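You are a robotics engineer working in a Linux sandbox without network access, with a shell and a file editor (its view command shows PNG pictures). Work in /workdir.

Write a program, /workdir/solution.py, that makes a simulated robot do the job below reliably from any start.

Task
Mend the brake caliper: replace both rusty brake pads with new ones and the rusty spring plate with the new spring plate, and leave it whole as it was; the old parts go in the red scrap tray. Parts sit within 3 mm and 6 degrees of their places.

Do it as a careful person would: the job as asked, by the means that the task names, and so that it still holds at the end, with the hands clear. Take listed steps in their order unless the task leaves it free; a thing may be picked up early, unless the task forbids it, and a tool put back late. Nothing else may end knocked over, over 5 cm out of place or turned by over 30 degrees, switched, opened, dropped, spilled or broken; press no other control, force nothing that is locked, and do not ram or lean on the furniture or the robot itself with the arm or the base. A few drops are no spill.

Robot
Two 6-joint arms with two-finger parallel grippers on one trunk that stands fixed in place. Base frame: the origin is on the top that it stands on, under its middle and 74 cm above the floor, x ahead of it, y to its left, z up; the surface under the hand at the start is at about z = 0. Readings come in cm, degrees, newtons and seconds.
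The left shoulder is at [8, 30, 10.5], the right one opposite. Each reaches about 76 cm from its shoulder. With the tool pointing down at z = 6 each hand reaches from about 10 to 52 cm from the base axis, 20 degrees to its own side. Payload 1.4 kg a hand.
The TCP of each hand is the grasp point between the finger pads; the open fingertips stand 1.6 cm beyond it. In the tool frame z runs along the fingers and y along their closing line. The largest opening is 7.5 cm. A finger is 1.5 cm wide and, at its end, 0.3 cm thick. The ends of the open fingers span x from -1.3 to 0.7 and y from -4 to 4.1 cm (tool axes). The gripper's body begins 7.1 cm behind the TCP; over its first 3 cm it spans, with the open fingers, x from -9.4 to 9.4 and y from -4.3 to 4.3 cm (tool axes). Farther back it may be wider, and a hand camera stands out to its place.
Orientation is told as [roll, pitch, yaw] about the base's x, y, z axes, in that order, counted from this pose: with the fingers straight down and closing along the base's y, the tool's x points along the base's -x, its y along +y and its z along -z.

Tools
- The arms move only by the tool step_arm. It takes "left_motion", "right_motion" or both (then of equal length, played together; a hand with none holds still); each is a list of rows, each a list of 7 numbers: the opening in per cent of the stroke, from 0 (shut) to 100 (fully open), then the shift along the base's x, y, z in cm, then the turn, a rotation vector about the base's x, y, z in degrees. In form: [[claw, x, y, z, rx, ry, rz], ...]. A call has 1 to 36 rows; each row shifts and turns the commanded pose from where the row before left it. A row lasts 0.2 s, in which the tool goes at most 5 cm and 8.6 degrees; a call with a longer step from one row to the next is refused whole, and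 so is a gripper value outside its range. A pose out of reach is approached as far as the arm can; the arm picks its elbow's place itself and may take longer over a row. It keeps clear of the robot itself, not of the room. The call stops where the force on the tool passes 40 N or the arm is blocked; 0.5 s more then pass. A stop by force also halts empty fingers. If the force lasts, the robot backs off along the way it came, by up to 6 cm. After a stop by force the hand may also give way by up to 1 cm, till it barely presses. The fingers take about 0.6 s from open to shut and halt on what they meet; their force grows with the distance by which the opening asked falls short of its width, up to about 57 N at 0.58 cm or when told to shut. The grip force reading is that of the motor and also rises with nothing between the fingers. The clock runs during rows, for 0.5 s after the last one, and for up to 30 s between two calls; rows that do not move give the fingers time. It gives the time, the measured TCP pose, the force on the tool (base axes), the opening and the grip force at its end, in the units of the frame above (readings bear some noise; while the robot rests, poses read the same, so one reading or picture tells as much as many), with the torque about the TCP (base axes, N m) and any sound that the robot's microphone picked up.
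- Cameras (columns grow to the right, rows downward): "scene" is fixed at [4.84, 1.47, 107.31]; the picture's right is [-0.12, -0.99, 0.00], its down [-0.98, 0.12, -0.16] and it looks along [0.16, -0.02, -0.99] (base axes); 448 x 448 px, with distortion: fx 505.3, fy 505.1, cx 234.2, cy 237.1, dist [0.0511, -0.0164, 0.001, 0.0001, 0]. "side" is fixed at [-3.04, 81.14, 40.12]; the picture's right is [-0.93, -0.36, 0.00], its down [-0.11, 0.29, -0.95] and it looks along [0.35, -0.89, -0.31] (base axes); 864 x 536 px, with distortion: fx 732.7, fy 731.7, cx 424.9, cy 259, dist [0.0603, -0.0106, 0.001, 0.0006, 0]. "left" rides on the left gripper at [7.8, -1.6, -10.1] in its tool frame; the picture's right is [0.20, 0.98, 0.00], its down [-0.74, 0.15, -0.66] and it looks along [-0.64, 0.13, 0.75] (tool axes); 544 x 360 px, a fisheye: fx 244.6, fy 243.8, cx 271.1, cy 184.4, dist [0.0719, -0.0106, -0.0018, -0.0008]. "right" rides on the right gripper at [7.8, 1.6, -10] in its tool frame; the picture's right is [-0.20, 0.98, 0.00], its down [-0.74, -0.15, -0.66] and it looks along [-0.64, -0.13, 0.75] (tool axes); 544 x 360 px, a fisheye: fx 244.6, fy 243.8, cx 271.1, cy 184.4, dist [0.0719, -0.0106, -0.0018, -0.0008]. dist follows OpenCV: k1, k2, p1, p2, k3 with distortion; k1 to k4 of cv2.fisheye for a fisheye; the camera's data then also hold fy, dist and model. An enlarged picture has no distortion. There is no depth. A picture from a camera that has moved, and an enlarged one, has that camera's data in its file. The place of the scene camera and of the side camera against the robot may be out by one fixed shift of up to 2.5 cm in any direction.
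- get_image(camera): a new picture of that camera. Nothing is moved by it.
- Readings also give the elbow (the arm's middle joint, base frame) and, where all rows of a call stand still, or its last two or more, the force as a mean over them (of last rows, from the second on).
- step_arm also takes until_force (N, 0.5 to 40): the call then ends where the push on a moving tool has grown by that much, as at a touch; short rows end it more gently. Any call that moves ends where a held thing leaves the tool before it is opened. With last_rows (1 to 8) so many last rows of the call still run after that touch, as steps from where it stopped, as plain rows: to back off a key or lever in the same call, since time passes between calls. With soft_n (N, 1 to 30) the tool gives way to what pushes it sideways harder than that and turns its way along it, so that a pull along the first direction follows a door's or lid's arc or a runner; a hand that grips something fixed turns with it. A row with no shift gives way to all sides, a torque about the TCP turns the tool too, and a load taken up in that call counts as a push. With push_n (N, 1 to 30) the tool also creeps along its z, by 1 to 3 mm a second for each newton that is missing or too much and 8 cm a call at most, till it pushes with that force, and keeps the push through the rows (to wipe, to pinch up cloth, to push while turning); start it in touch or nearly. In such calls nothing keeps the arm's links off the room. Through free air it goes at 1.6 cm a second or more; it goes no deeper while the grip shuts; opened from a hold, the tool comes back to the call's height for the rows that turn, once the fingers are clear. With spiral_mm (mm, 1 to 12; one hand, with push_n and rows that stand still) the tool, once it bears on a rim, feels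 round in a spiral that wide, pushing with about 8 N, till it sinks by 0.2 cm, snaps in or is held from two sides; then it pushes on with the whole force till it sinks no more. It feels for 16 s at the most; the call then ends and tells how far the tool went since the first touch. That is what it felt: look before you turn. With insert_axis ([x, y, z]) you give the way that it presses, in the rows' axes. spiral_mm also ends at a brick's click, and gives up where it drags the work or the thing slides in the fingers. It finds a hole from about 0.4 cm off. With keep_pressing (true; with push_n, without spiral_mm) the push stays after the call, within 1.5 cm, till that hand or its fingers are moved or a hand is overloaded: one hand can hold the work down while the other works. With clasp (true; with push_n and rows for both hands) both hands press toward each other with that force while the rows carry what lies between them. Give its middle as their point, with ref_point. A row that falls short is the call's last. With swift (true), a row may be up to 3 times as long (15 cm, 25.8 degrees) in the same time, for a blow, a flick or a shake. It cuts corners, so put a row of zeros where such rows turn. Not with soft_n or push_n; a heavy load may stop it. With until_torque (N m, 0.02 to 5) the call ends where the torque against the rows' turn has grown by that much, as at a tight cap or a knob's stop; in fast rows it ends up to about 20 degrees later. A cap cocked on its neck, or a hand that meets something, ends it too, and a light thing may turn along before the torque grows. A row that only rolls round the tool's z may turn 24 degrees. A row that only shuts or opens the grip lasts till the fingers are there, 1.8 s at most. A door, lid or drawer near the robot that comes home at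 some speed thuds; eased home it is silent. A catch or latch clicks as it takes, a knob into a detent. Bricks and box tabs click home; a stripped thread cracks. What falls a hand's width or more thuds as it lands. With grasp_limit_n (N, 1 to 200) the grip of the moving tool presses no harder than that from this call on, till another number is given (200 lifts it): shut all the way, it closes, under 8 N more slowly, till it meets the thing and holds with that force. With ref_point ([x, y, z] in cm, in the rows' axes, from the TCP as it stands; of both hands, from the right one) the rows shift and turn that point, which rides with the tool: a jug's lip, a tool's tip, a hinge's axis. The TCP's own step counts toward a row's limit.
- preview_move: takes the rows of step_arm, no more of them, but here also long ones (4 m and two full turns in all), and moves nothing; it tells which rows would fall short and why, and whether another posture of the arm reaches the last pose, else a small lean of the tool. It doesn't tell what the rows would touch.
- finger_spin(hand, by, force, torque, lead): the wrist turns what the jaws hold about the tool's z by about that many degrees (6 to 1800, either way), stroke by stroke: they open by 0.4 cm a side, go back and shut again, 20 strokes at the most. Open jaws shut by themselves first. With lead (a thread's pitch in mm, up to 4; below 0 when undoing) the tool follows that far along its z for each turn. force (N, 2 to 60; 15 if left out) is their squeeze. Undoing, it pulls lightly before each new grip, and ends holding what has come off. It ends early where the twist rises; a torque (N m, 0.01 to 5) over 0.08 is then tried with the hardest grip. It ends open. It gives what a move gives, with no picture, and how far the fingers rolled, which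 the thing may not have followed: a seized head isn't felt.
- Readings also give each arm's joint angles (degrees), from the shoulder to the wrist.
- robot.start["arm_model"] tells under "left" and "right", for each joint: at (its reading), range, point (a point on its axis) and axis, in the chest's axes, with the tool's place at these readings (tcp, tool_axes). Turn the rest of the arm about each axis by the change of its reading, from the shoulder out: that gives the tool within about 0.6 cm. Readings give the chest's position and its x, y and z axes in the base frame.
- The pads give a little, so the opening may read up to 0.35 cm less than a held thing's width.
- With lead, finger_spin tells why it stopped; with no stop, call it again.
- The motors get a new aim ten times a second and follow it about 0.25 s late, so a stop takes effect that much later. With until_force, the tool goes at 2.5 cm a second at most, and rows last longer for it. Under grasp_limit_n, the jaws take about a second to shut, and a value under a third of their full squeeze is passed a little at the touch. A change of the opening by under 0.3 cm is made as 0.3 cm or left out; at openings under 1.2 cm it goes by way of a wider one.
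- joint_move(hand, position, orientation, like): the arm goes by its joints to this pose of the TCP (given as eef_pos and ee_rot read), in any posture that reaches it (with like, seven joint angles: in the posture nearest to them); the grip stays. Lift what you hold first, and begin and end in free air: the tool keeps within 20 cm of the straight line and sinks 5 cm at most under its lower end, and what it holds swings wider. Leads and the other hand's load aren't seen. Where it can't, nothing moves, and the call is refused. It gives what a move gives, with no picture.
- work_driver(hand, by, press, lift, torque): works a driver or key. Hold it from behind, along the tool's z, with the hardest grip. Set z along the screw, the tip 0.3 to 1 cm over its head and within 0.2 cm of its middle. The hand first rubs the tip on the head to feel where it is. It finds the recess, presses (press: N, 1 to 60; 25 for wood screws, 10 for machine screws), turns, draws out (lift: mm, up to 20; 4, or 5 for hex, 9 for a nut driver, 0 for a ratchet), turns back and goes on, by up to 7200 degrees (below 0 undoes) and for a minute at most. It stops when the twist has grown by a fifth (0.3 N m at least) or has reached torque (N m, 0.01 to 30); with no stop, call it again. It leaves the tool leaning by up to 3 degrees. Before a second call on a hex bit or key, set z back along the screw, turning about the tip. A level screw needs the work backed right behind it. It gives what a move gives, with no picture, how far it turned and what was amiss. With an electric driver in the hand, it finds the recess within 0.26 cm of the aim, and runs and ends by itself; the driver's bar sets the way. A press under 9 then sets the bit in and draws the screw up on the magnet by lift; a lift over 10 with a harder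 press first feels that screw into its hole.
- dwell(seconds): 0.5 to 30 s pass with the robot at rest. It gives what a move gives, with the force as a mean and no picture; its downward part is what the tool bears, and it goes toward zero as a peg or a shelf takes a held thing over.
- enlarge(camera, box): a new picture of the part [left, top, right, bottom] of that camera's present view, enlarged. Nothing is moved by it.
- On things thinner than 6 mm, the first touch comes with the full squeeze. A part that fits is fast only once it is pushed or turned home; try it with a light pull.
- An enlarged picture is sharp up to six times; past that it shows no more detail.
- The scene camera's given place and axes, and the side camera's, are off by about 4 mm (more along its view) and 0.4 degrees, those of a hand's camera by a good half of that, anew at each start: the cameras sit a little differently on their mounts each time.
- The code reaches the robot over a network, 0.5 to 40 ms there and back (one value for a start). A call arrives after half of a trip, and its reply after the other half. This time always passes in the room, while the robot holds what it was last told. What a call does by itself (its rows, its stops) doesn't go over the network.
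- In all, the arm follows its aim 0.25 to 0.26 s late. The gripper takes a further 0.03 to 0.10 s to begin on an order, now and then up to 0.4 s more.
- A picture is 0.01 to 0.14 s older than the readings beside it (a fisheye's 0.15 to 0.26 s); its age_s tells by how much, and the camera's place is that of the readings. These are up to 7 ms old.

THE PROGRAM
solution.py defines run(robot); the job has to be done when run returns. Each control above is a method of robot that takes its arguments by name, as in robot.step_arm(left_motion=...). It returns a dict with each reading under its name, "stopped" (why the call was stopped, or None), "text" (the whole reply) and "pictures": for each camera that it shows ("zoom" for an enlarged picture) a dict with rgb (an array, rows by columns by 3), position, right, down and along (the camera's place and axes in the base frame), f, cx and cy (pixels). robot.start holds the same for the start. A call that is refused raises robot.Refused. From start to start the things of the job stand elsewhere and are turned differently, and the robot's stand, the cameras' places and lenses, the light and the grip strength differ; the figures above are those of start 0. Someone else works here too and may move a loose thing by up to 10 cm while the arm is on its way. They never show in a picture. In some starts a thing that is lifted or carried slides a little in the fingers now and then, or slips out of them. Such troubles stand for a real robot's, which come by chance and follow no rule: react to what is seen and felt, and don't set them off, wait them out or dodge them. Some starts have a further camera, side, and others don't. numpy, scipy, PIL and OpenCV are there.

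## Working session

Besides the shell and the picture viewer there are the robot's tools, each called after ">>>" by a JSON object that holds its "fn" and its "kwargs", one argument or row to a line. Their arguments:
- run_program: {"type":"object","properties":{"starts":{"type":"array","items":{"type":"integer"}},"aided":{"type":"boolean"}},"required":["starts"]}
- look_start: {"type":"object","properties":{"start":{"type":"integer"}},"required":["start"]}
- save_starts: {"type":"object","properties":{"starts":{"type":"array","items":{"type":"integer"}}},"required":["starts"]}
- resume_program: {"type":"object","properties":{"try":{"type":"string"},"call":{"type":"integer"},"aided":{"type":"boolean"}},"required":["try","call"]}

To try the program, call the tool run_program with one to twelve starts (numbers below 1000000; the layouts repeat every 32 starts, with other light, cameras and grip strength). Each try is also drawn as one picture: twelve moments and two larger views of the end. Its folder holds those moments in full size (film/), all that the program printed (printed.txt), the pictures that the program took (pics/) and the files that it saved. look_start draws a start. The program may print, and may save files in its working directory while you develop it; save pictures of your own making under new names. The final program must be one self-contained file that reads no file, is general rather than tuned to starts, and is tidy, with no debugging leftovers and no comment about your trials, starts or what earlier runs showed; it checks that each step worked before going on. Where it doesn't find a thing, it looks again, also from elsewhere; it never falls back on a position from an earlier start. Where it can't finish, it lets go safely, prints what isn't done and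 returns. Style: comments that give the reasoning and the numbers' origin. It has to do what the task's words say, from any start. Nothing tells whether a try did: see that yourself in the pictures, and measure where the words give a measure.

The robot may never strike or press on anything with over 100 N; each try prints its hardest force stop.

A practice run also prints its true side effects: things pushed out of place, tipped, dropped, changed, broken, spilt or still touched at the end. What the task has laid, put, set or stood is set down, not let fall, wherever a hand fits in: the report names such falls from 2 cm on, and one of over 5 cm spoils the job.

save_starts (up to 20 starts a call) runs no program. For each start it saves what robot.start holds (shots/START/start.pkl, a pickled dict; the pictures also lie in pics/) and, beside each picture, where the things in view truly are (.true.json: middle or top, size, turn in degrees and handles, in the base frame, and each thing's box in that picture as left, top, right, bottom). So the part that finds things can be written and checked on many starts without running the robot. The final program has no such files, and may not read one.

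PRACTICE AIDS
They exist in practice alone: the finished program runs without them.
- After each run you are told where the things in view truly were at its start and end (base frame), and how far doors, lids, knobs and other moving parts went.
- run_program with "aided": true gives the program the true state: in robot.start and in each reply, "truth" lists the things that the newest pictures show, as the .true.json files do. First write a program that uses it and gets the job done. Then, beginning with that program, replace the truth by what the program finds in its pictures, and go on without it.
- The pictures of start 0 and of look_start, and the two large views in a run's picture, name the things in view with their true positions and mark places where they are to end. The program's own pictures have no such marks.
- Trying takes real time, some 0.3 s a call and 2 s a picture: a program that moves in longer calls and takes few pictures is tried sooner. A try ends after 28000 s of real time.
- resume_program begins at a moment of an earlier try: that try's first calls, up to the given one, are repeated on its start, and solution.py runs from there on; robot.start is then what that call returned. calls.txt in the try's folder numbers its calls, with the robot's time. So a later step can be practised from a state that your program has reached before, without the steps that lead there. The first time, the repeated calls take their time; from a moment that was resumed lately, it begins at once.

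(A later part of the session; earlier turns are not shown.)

View /workdir/runs/028_start30/L043_PIN.jpg

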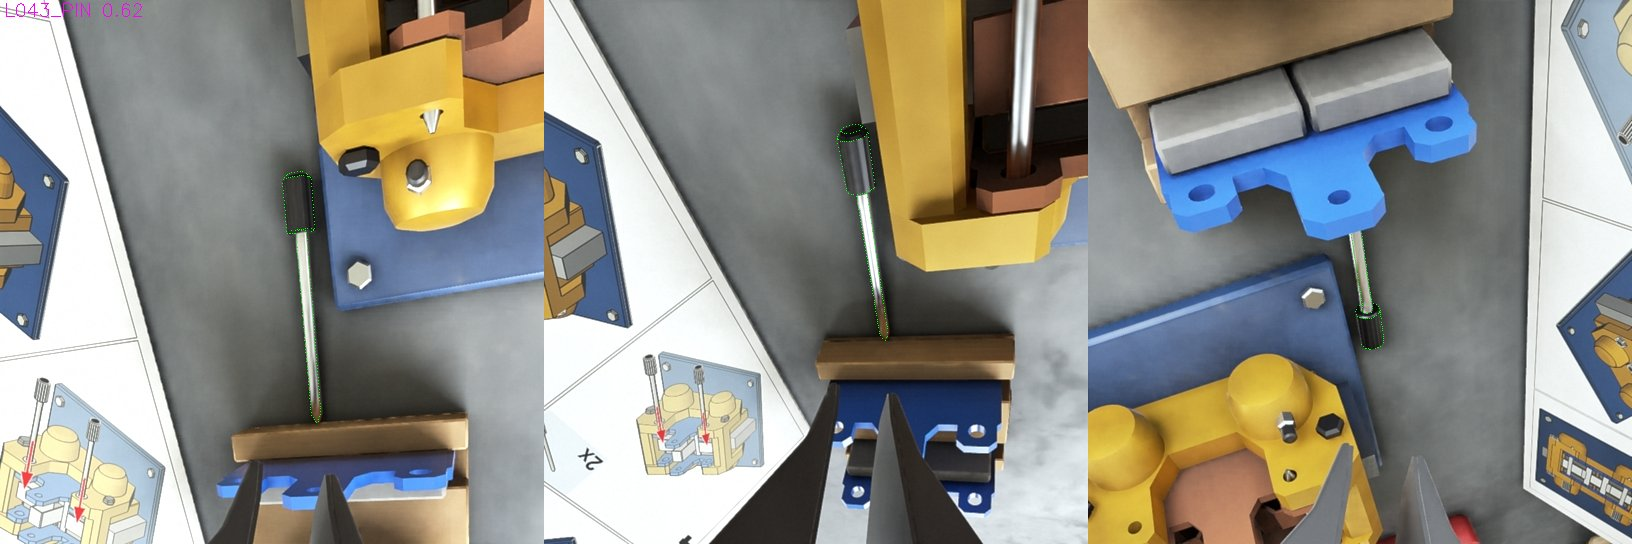

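```bash
cd /workdir && ls && wc -l src/*.py
```

```text
__pycache__
dev
pics
runs
shots
solution.py
src
start0
    96 src/a_geom.py
   110 src/b_cam.py
   113 src/c_shape.py
    93 src/d_parts.py
   149 src/d_things.py
   149 src/e_track.py
    66 src/f_chain.py
   217 src/g_arm.py
   175 src/h_plan.py
    77 src/i_find.py
   159 src/i_hunt.py
   250 src/i_sight.py
   193 src/j_hand.py
   351 src/k_job.py
  2198 total
```

```bash
cd /workdir && cat src/a_*.py src/b_*.py src/c_*.py src/d_*.py
```

```text
import collections
import contextlib
import copy
import itertools

import cv2
import numpy as np
from scipy import ndimage
from scipy.spatial import ConvexHull
from scipy.spatial.distance import cdist
from scipy.spatial.transform import Rotation


# ---------------------------------------------------------------------------
# Poses (4 x 4 matrices; cm and degrees)
# ---------------------------------------------------------------------------

DOWN = np.diag([-1.0, 1.0, -1.0])  # the tool's axes at roll = pitch = yaw = 0
CHANCE = np.random.default_rng(0)


def rot(v):
    """The matrix of a rotation vector."""
    return cv2.Rodrigues(np.radians(np.asarray(v, float)))[0]


def rvec(R):
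    """The rotation vector of a matrix."""
    return np.degrees(Rotation.from_matrix(R[:3, :3]).as_rotvec())


def pose(p=(0, 0, 0), R=None):
    T = np.eye(4)
    T[:3, 3] = p
    if R is not None:
        T[:3, :3] = R
    return T


def move(x=0.0, y=0.0, z=0.0):
    return pose((x, y, z))


def turn(x=0.0, y=0.0, z=0.0):
    return pose(R=rot((x, y, z)))


def flat(x, y, yaw, z=0.0):
    return pose((x, y, z), rot((0, 0, yaw)))


def inv(T):
    return pose(-T[:3, :3].T @ T[:3, 3], T[:3, :3].T)


def apply(T, P):
    return np.asarray(P, float) @ T[:3, :3].T + T[:3, 3]


def yaw_of(T):
    return np.degrees(np.arctan2(T[1, 0] - T[0, 1], T[0, 0] + T[1, 1]))


def norm(v):
    return float(np.linalg.norm(v))


def unit(v):
    v = np.asarray(v, float)
    return v / (np.linalg.norm(v, axis=-1, keepdims=True) + 1e-12)


def square(M):
    """The rotation nearest to a matrix of rounded axes."""
    u, _, v = np.linalg.svd(np.asarray(M, float))
    return u @ v


def gap(A, B):
    """Shift and turn (in the frame that both are given in) from pose A to pose B."""
    return np.r_[B[:3, 3] - A[:3, 3], rvec(B[:3, :3] @ A[:3, :3].T)]


def nudge(T, d):
    """Pose T after the shift and turn d, the inverse of gap."""
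    return pose(T[:3, 3] + d[:3], rot(d[3:]) @ T[:3, :3])


def twist(d):
    return pose(d[:3], rot(d[3:]))


def tilt_of(T):
    return np.degrees(np.arccos(np.clip(T[2, 2], -1, 1)))


# ---------------------------------------------------------------------------
# Pictures
# ---------------------------------------------------------------------------

class Picture:
    """A picture with its lens model; T is the camera's pose (x right, y down, z along)."""

    def __init__(self, data):
        self.rgb = np.ascontiguousarray(data["rgb"][..., :3])
        self.h, self.w = self.rgb.shape[:2]
        self.T = pose(data["position"], square(np.array([data["right"], data["down"], data["along"]]).T))
        self.f = np.array([data["f"], data.get("fy", data["f"])], float)
        self.c = np.array([data["cx"], data["cy"]], float)
        self.model = data.get("model")
        self.k = np.array(data.get("dist", [0] * 5), float)
        self._features = {}

    def _fisheye(self, t):
        t2, k = np.minimum(t * t, 2.5), self.k
        return 1 + t2 * (k[0] + t2 * (k[1] + t2 * (k[2] + t2 * k[3])))

    def pixels(self, X):
        """Where points, given in the camera's frame, appear."""
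        if self.model == "fisheye":
            r = np.hypot(X[..., 0], X[..., 1]) + 1e-9
            t = np.arctan2(r, X[..., 2])
            return X[..., :2] * (t * self._fisheye(t) / r)[..., None] * self.f + self.c
        u = X[..., :2] / np.maximum(X[..., 2:], 1e-3)
        if self.model:
            k, x, y = self.k, u[..., :1], u[..., 1:]
            r2 = np.minimum(x * x + y * y, 1.5)
            skew = np.concatenate([2 * k[2] * x * y + k[3] * (r2 + 2 * x * x),
                                   k[2] * (r2 + 2 * y * y) + 2 * k[3] * x * y], -1)
            u = u * (1 + r2 * (k[0] + r2 * (k[1] + r2 * k[4]))) + np.clip(skew, -0.02, 0.02)
        return u * self.f + self.c

    def project(self, P):
        return self.pixels(apply(inv(self.T), P))

    def rays(self, uv):
        """The unit directions, in the camera's frame, in which pixels look."""
        d = (np.asarray(uv, float) - self.c) / self.f
        if self.model == "fisheye":
            r = np.linalg.norm(d, axis=-1, keepdims=True) + 1e-9
            t = r
            for _ in range(7):
                t = r / self._fisheye(t)
            return np.concatenate([d / r * np.sin(t), np.cos(t)], -1)
        u, one = d, np.ones_like(d[..., :1])
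        for _ in range(5 if self.model else 0):
            u = u + d - (self.pixels(np.concatenate([u, one], -1)) - self.c) / self.f
        return unit(np.concatenate([u, one], -1))

    def on_level(self, uv, z):
        """Where the pixels' rays meet the level plane at height z."""
        d = self.rays(uv) @ self.T[:3, :3].T
        return self.T[:3, 3] + d * (z - self.T[2, 3]) / np.minimum(d[..., 2:], -1e-3)

    def inside(self, uv, border=3):
        ok = (uv[..., 0] > border) & (uv[..., 0] < self.w - 1 - border)
        ok &= (uv[..., 1] > border) & (uv[..., 1] < self.h - 1 - border)
        if self.model == "fisheye":  # the image circle ends just inside the picture's width
            ok &= np.linalg.norm(uv - self.c, axis=-1) < 0.48 * self.w
        return ok

    def features(self, blur):
        """Lightness, yellowness and redness; the last two hardly change with the light."""
        if blur not in self._features:
            rgb = cv2.GaussianBlur(self.rgb.astype(np.float32), (0, 0), blur)
            self._features[blur] = tint(rgb)
        return self._features[blur]


def tint(rgb):
    r, g, b = rgb[..., 0], rgb[..., 1], rgb[..., 2]
    mean = (r + g + b) / 3 + 20  # the 20 keeps the grain of dark parts down
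    return np.stack([np.log(mean), (0.5 * (r + g) - b) / mean, (r - g) / mean], -1).astype(np.float32)


def sample(image, uv):
    """Bilinear lookup at an array (n, m, 2) of pixels."""
    uv = np.asarray(uv, np.float32)
    return cv2.remap(image, uv[..., 0], uv[..., 1], cv2.INTER_LINEAR, borderMode=cv2.BORDER_REPLICATE)


def shoot(robot, camera, lens, T, points):
    """A new picture from a camera at pose T; given points, only the part of it around them, enlarged."""
    if points is None:
        return Picture(robot.get_image(camera=camera)["pictures"][camera])
    uv, size = lens.pixels(apply(inv(T), points)), np.array([lens.w, lens.h])
    low, high = np.clip(uv.min(0), 0, size), np.clip(uv.max(0), 0, size)
    side = np.clip((high - low).max() + 20, 100, 300)  # beyond six times, enlarging shows no more
    corner = np.clip((low + high - side) / 2, 0, size - side)
    box = [int(v) for v in (*corner, *(corner + side))]
    return Picture(robot.enlarge(camera=camera, box=box)["pictures"]["zoom"])


class Stand:
    """A camera that is fixed in the room; shift is by how much its place is off, once that is known."""

    def __init__(self, robot, name):
        self.robot, self.name, self.lens = robot, name, Picture(robot.start["pictures"][name])
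        self.shift, self.aligned = np.eye(4), False

    def picture(self, points=None):
        pic = shoot(self.robot, self.name, self.lens, self.shift @ self.lens.T, points)
        pic.T = self.shift @ pic.T
        return pic


# ---------------------------------------------------------------------------
# Shapes: unions of convex solids
# ---------------------------------------------------------------------------

# The materials and their typical colours; GREY is the bench and the robot.
GREY, YELLOW, NAVY, BLUE, RUST, BLACK, STEEL, WOOD, RED = range(9)
TINTS = tint(np.array([(120, 120, 120), (180, 130, 25), (50, 70, 115), (25, 85, 190), (125, 72, 52),
                       (30, 30, 30), (180, 180, 180), (205, 165, 110), (170, 45, 45)], np.float32))


class Shape:
    def __init__(self, solids):
        self.solids = solids
        planes, first, ends, sides, material, corners = [], [], [], [], [], []
        for stuff, points in solids:
            hull = ConvexHull(points)
            eq = hull.equations
            same = (np.abs(eq[:, None] - eq[None]).max(-1) < 1e-5).argmax(1)
            kept, face = np.unique(same, return_inverse=True)
            for i, simplex in enumerate(hull.simplices):
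                for k, j in enumerate(hull.neighbors[i]):
                    if i < j and face[i] != face[j]:
                        ends.append(np.delete(simplex, k) + len(corners))
                        sides.append((face[i] + len(planes), face[j] + len(planes)))
            first.append(len(planes))
            planes.extend(eq[kept])
            material.extend([stuff] * len(kept))
            corners.extend(points)
        self.planes, self.first = np.array(planes, np.float32), np.array(first)
        self.ends, self.sides = np.array(ends, int).reshape(-1, 2), np.array(sides, int).reshape(-1, 2)
        self.material, self.corners = np.array(material), np.array(corners, float)
        self.solid = np.repeat(np.arange(len(first)), np.diff(np.r_[first, len(planes)]))
        self.low, self.high = self.corners.min(0), self.corners.max(0)
        self.middle = (self.low + self.high) / 2
        self.radius = np.linalg.norm(self.corners - self.middle, axis=1).max()

    def outline(self, spacing):
        """Points along all edges, one to a cube of that size; they stand for the shape in clearance tests."""
        a, b = self.corners[self.ends[:, 0]], self.corners[self.ends[:, 1]]
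        lines = [np.linspace(p, q, int(2 * norm(q - p) / spacing) + 2) for p, q in zip(a, b)]
        P = np.vstack([self.corners, *lines])
        return P[np.unique(np.floor(P / spacing), axis=0, return_index=True)[1]]

    def skin(self, count):
        """Points strewn evenly over the outer faces, with their normals and materials."""
        faces = [(points[simplex], plane[:3], stuff) for stuff, points in self.solids for hull in [ConvexHull(points)]
                 for simplex, plane in zip(hull.simplices, hull.equations)]
        corners, normals, stuff = map(np.array, zip(*faces))
        area = np.cumsum(np.linalg.norm(np.cross(corners[:, 1] - corners[:, 0], corners[:, 2] - corners[:, 0]), axis=1))
        k = np.searchsorted(area, (np.arange(count) + 0.5) * area[-1] / count)
        P = np.einsum("nc,ncx->nx", CHANCE.dirichlet((1, 1, 1), count), corners[k])
        outer = self.distance(P + 0.05 * normals[k]) > 0
        return P[outer], normals[k][outer], stuff[k][outer]

    def cast(self, origin, dirs):
        """Distance to the first hit (inf for none) and the plane hit, for rays in the shape's frame."""
        depth, plane = np.full(len(dirs), np.inf), np.zeros(len(dirs), int)
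        to = self.middle - origin
        along = dirs @ to
        near = np.flatnonzero((to @ to - along ** 2 < self.radius ** 2) & (along > -self.radius))
        height = (self.planes[:, :3] @ origin + self.planes[:, 3]).astype(np.float32)
        for i in range(0, len(near), 2000):
            part = near[i:i + 2000]
            rate = self.planes[:, :3] @ dirs[part].T.astype(np.float32)
            rate[np.abs(rate) < 1e-7] = 1e-7
            t = -height[:, None] / rate
            into = np.where(rate < 0, t, -np.inf)
            enter = np.maximum.reduceat(into, self.first)
            leave = np.minimum.reduceat(np.where(rate > 0, t, np.inf), self.first)
            enter[(enter > leave) | (enter < 0)] = np.inf
            solid = enter.argmin(0)
            depth[part] = enter.min(0)
            plane[part] = np.where(self.solid[:, None] == solid, into, -np.inf).argmax(0)
        return depth, plane

    def distance(self, P):
        """A lower bound of the points' distance from the shape; negative inside it."""
        height = self.planes[:, :3] @ P.T + self.planes[:, 3:]
        return np.maximum.reduceat(height, self.first).min(0)


def block(stuff, x, y, z):
    return [(stuff, np.array([(a, b, c) for a in x for b in y for c in z], float))]


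def plate(stuff, x, profile):
    """A convex profile of (y, z) points, drawn out along x."""
    return [(stuff, np.array([(a, b, c) for a in x for b, c in profile], float))]


def bevelled(stuff, x, y, z, bevel):
    """A block with its upper edges cut off."""
    top = block(stuff, (x[0] + bevel, x[1] - bevel), (y[0] + bevel, y[1] - bevel), z[1:])[0][1]
    return [(stuff, np.vstack([block(stuff, x, y, (z[0], z[1] - bevel))[0][1], top]))]


def turned(stuff, rings, y, z, n=20):
    """A body of revolution about a line along x; rings are (x, radius)."""
    a = np.arange(n) * 2 * np.pi / n
    return [(stuff, np.vstack([np.c_[np.full(n, x), y + r * np.cos(a), z + r * np.sin(a)] for x, r in rings]))]


def mirrored(solids, *axes):
    for axis in axes:
        flip = np.where(np.arange(3) == axis, -1, 1)
        solids = solids + [(stuff, points * flip) for stuff, points in solids]
    return solids


def placed(solids, T):
    return [(stuff, apply(T, points)) for stuff, points in solids]


# ---------------------------------------------------------------------------
# The things of the job. Their sizes were measured in close-up pictures.
# The caliper's frame has its origin on the bench under its middle, x along the
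# pins toward their heads, y along the pads and z up.
# ---------------------------------------------------------------------------

WALL_IN, WALL_OUT, WALL_TOP = 2.63, 4.0, 9.4  # the two walls that carry the pins
WINDOW, BRIDGE_TOP = 5.08, 9.0                # the bridges join the walls at y = +-WINDOW
DISC_TOP = 6.6
PAD_HEIGHT, PAD_PLATE, PAD_TAB = 8.8, 0.5, 2.4
HANDLE_HEIGHT, HANDLE_WIDTH = 3.4, 1.6        # the bow on the spring plate
SHAFT, HEAD, HEAD_RADIUS = 8.5, 2.2, 0.63     # a pin
TRAY_FLOOR, TRAY_RIM, TRAY_INSIDE = 0.4, 3.5, (10.2, 11.2)

# Where the parts sit in the caliper, and the new pads in their holder.
PAD_SEATS = [turn(z=a) @ move(2.57, 0, 2.8) for a in (0, 180)]
SPRING_SEAT = move(z=7.2)
PIN_SEATS = [move(WALL_OUT, y, 8.48) for y in (-3.8, 3.8)]
HOLDER_SEATS = [turn(z=a) @ move(3.56, 0, 0.4) for a in (0, 180)]


def caliper_solids():
    x = (WALL_IN, WALL_OUT)
    quarter = plate(YELLOW, x, [(2.9, 1), (5.2, 1), (7.2, 4), (7.2, 8.4), (6.2, WALL_TOP), (3.3, WALL_TOP), (2.9, 9)])
    quarter += plate(YELLOW, x, [(1.8, 1), (2.9, 1), (2.9, 6.3), (1.8, 4.8)])
    quarter += turned(YELLOW, [(WALL_OUT, 2.0), (5.45, 2.0), (6.1, 1.6)], 3.9, 4.1)
    quarter += turned(BLACK, [(WALL_OUT, 0.68), (4.45, 0.68)], 6.3, 6.6, 6)
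    quarter += block(YELLOW, (1.08, WALL_IN), (WINDOW, 6.4), (1, 6.8))
    bridge = plate(YELLOW, (-WALL_IN, WALL_IN), [(WINDOW, 6.8), (7.2, 6.8), (7.2, 8.4), (6.6, BRIDGE_TOP),
                                                 (WINDOW + 0.3, BRIDGE_TOP), (WINDOW, BRIDGE_TOP - 0.3)])
    return (bevelled(NAVY, (-8.5, 8.5), (-8.8, 8.8), (0, 1), 0.2) + mirrored(quarter, 0, 1) + mirrored(bridge, 1)
            + mirrored(block(YELLOW, x, (-1.8, 1.8), (1, 4.8)), 0) + block(GREY, (-1, 1), (-8, 8), (1, DISC_TOP)))


def pad_solids(stuff):
    """The origin is at the foot of the plate's back; the lining faces -x."""
    x, top = (-PAD_PLATE, 0), PAD_HEIGHT
    half = plate(stuff, x, [(1.2, 5.2), (1.8, 5.2), (1.2, 6)])
    half += plate(stuff, x, [(2.8, 5.2), (4.8, 5.2), (4.8, 6.2), (4.4, 6.6), (3.2, 6.6), (2.8, 6.2)])
    tab = plate(stuff, x, [(-1.2, 5.2), (1.2, 5.2), (1.2, top - 0.5), (0.7, top), (-0.7, top), (-1.2, top - 0.5)])
    return (block(stuff, x, (-5, 5), (0, 5.2)) + tab + mirrored(half, 1)
            + bevelled(GREY, (-1.5, -PAD_PLATE), (-4.7, 4.7), (0, 4.4), 0.13))


def spring_solids(stuff):
    """The origin is under the handle; the wings, which the pins hold down, lie along y."""
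    half = block(stuff, (-1.95, 1.95), (0.78, 1.6), (0, 0.14))
    half += plate(stuff, (-0.9, 0.9), [(1.6, 0), (1.46, 0.14), (2.0, 0.88), (2.05, 0.74)])
    half += block(stuff, (-0.9, 0.9), (2.0, 4.9), (0.74, 0.88))
    half += block(stuff, (-0.9, 0.9), (0.66, HANDLE_WIDTH / 2), (0, HANDLE_HEIGHT))
    return block(stuff, (-0.9, 0.9), (-0.66, 0.66), (HANDLE_HEIGHT - 0.14, HANDLE_HEIGHT)) + mirrored(half, 1)


def pin_solids():
    """The origin is on the axis where the head begins; the shaft points along -x."""
    return (turned(BLACK, [(0, HEAD_RADIUS), (HEAD - 0.2, HEAD_RADIUS), (HEAD, HEAD_RADIUS - 0.2)], 0, 0)
            + turned(STEEL, [(0, 0.24), (0.45 - SHAFT, 0.24), (-SHAFT, 0.04)], 0, 0))


def holder_solids():
    y = (-5.6, 5.6)
    return (block(WOOD, (-5, 5), y, (0, 0.4)) + block(WOOD, (-1.95, 1.95), y, (0.4, 2.35))
            + mirrored(block(WOOD, (3.7, 5), y, (0.4, 2.35)), 0))


def tray_solids():
    (a, b), z = TRAY_INSIDE, (0, TRAY_RIM)
    return (block(RED, (-a, a), (-b, b), (0, TRAY_FLOOR)) + mirrored(block(RED, (a, 11), (-12, 12), z), 0)
            + mirrored(block(RED, (-a, a), (b, 12), z), 1))


def finger_solids():
    """In the tool's frame, shut: a blade that flares away from the camera. Rows are z, x from, x to, thickness."""
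    cuts = [(1.6, -0.45, 0.7, 0.25), (0.3, -1.55, 0.8, 0.5), (-3.8, -5, 1.15, 2.2), (-5.3, -9.2, 1.5, 2.3)]
    rings = [[(x, y, z) for x in (x0, x1) for y in (0, thick)] for z, x0, x1, thick in cuts]
    return [(GREY, np.array(a + b, float)) for a, b in zip(rings, rings[1:])]


def palm_solids():
    """The rest of the hand: rail, housing, motor and the camera on its bracket."""
    return (block(GREY, (-9.4, 1.9), (-5.5, 5.5), (-7.1, -5.2)) + block(GREY, (-9.4, 1.9), (-4.3, 4.3), (-10.1, -7.1))
            + block(GREY, (-8, -0.4), (-3.8, 3.8), (-19, -10.1)))


CALIPER, HOLDER, TRAY, PIN = map(Shape, (caliper_solids(), holder_solids(), tray_solids(), pin_solids()))
OLD_PAD, NEW_PAD = Shape(pad_solids(RUST)), Shape(pad_solids(BLUE))
OLD_SPRING, NEW_SPRING = Shape(spring_solids(RUST)), Shape(spring_solids(STEEL))
HEADS = Shape(sum((placed(pin_solids()[:1], T) for T in PIN_SEATS), []))
FINGERS = [Shape(mirrored(finger_solids(), 1)[k:k + 3]) for k in (0, 3)]
PALM = Shape(palm_solids())
CAMERA = Shape(block(GREY, (0, 9.6), (-2.9, 2.9), (-13, -9.8)))


# ---------------------------------------------------------------------------
# How the things lie and how they are held
# ---------------------------------------------------------------------------

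TIP = 1.6  # the fingertips stand this far beyond the TCP
STROKE = 7.5
UP = np.array([0.0, 0.0, 1.0])
# T is the tool's pose in the thing's frame; flaw ranks the hold among others, the firmest lowest.
Grasp = collections.namedtuple("Grasp", "T thickness opening flaw", defaults=[0.0])


def tool(p, yaw, lean=0.0):
    """A tool pose: the hand camera looks along 'yaw', and the fingers lean that way."""
    return pose(p, rot((0, 0, yaw)) @ rot((0, -lean, 0)) @ DOWN)


def grasps(point, depth, yaws, leans, thickness, opening):
    """Grasps from above, with the fingertips 'depth' beyond a point of the thing."""
    return [Grasp(tool(point, yaw, lean) @ move(z=depth - TIP), thickness, opening) for lean in leans for yaw in yaws]


def pinches(points, axis, thickness, depths, flaw):
    """Grasps from all sides, with the fingers closing along an axis of the thing."""
    across = (turn(z=90), turn(), turn(x=90))[axis]
    return [Grasp(pose(point) @ across @ grasp.T, thickness, min(thickness + 1.6, STROKE), flaw - 0.3 * depth)
            for point in points for depth in depths
            for grasp in grasps((0, 0, 0), depth, (0, 180), range(0, 360, 15), thickness, None)]


def resting(shape, T, level=0.0):
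    """Pose T, lifted or lowered until the shape touches that level."""
    return move(z=level - apply(T, shape.corners)[:, 2].min()) @ T


class Thing:
    """offset is its pose in its carrier, the thing that it sits in, or else on the bench; None while not known."""

    rests = [np.eye(4)]               # how it can lie, the handiest way first
    twins = [np.eye(4), turn(z=180)]  # the turns that leave it as it was

    def __init__(self, name, shape, colour, carrier=None, offset=None, seat=None):
        self.name, self.shape, self.colour, self.points = name, shape, colour, shape.outline(0.7)
        self.carrier, self.offset, self.seat = carrier, offset, seat
        self.trail = collections.deque(maxlen=3)  # the last poses that it was taken from or lost at
        self.rests = [resting(shape, pose(-apply(T, shape.middle)) @ T) for T in self.rests]

    @property
    def T(self):
        if self.carrier is None:
            return self.offset
        return None if self.carrier.T is None else self.carrier.T @ self.offset

    def put(self, T, carrier=None):
        self.carrier, self.offset = carrier, T if carrier is None else inv(carrier.T) @ T

    def middle(self):
        return apply(self.T, self.shape.middle)

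    def spans(self, P):
        """Whether points are within its outline on the bench."""
        return (np.abs(apply(inv(self.T), P)[..., :2]) < self.shape.high[:2]).all(-1)


class Part(Thing):
    """A thing that the hand takes.

    weight (N) is from the arm's sag. way_out is its straight way from its seat. 'proper' grasps suit
    the caliper; 'makeshift' ones serve to move it from where no proper one can be had. lays are the
    ways to set it down: a resting pose, and a tip about its y from which it settles into that.
    """

    def shifts(self):
        """From its seat along its way out, about a centimetre apart."""
        return np.linspace(0 * UP, self.way_out, int(norm(self.way_out)) + 1)

    def lay(self, rest, tip):
        """Its pose as it is let go and as it comes to lie."""
        return resting(self.shape, self.rests[rest] @ turn(y=tip)), self.rests[rest]

    def settled(self, T, level):
        """Pose T, or the resting pose on that level if T is as near to one as a fit's error."""
        for rest, twin in itertools.product(self.rests, self.twins):
            M = flat(*apply(T, self.shape.middle)[:2], yaw_of(T @ inv(rest @ twin)), level) @ rest @ twin
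            if norm(gap(M, T)[3:]) < 4 and abs(apply(T, self.shape.middle)[2] - apply(M, self.shape.middle)[2]) < 0.6:
                return M
        return T

    def alike(self, T, to):
        """Of the poses that look like T, the one that is turned most like 'to'."""
        return max((T @ twin for twin in self.twins), key=lambda M: np.trace(to[:3, :3].T @ M[:3, :3]))


class Pad(Part):
    weight, way_out = 2.5, 7.4 * UP
    rests, twins = [np.eye(4), turn(y=-90), turn(y=90)], [np.eye(4)]
    lays = [(0, 0)] + [(rest, tip) for tip in (0, 38, -38, 46, -46) for rest in (1, 2)]
    # On the faces of the tab, down to the height of the ears.
    proper = grasps((-0.25, 0, 6.6), 0, (90, -90), (20, 25, 15, 30, 10), PAD_PLATE, 2.4)
    # On the tab's faces and edges, on an ear, on plate and lining, across the lining, and across it all.
    makeshift = (pinches([(-0.25, 0, 7.5)], 0, PAD_PLATE, (0.9,), 0)
                 + pinches([(-0.25, 0, 7.2)], 1, PAD_TAB, (0.9, 0.4, 0.15, -0.1), 0)
                 + pinches([(-0.25, y, 5.7) for y in (-3.8, 3.8)], 0, PAD_PLATE, (0.7,), 0.6)
                 + pinches([(-0.75, y, 2.2) for y in (-3.2, 0, 3.2)], 0, 1.5, (0.6,), 0.2)
                 + pinches([(-1.0, 0, 2.2)], 2, 4.4, (0.1,), 0.3)
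                 + pinches([(-0.25, y, 3.3) for y in (-3.8, 3.8)], 2, 6.6, (0.6, 0.1), 0.8))


class Spring(Part):
    weight, way_out = 0.4, 2.4 * UP
    rests = [np.eye(4), turn(y=108), turn(x=148.4)]  # upright, on its side, on the handle and a wing's end
    lays = [(rest, tip) for rest in (0, 1) for tip in (0, 15, -15, 30, -30)] + [(2, 0)]
    # On the handle. At a lean near 18 degrees the flared fingers have room between the pads' tabs.
    proper = grasps((0, 0, 1.9), 0, (0, 180), (18, 22, 14), HANDLE_WIDTH, 2.8)
    # On the handle's sides and edges, and on a wing's edges.
    makeshift = (pinches([(0, 0, 2.4)], 1, HANDLE_WIDTH, (0.5, 0), 0) + pinches([(0, 0, 2.4)], 0, 1.8, (0.5, 0), 0.3)
                 + pinches([(0, 3.7, 0.8)], 0, 1.8, (0.5, 0.2), 0.7))


class Pin(Part):
    weight, way_out = 0.3, np.array([SHAFT, 0, 0])
    rests = [turn(y=-2.8)]  # on the rim of its head and the end of its shaft
    twins = [turn(x=roll) for roll in (0, 25, -25, 50, -50)]
    lays = [(0, tip) for tip in (0, 15, -15, 30, -30)]
    # On the head, with the shaft under the camera; the bench keeps the fingertips from going deeper.
    proper = grasps((1.4, 0, 0), 0.5, (0,), (7, 12), 2 * HEAD_RADIUS, 3.0)
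    pulling = grasps((1.4, 0, 0), 0.9, (0,), (10, 15, 20), 2 * HEAD_RADIUS, 3.0)
    makeshift = (pinches([(1.1, 0, 0)], 1, 2 * HEAD_RADIUS, (0.5, 0.25), 0)
                 + pinches([(x, 0, 0) for x in (-1.5, -4, -6.5)], 1, 0.48, (0.2,), 0.3))

    def alike(self, T, to):
        """It is round."""
        y = unit(np.cross(to[:3, 2], T[:3, 0]))
        return pose(T[:3, 3], np.c_[T[:3, 0], y, np.cross(T[:3, 0], y)])


class Bench:
    """The things of the job; those that sit in no other have yet to be found."""

    def __init__(self):
        self.caliper, self.tray = Thing("caliper", CALIPER, YELLOW), Thing("tray", TRAY, RED)
        self.holder = Thing("pad holder", HOLDER, BLUE)
        self.pins = [Pin("pin", PIN, STEEL, self.caliper, T, T) for T in PIN_SEATS]
        self.old = [Spring("rusty spring plate", OLD_SPRING, RUST, self.caliper, SPRING_SEAT, SPRING_SEAT)]
        self.old += [Pad("rusty pad", OLD_PAD, RUST, self.caliper, T, T) for T in PAD_SEATS]
        self.pads = [Pad("new pad", NEW_PAD, BLUE, self.holder, *Ts) for Ts in zip(HOLDER_SEATS, PAD_SEATS)]
        self.spring = Spring("new spring plate", NEW_SPRING, STEEL, seat=SPRING_SEAT)
        self.things = [self.caliper, self.tray, self.holder, *self.pins, *self.old, *self.pads, self.spring]
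```

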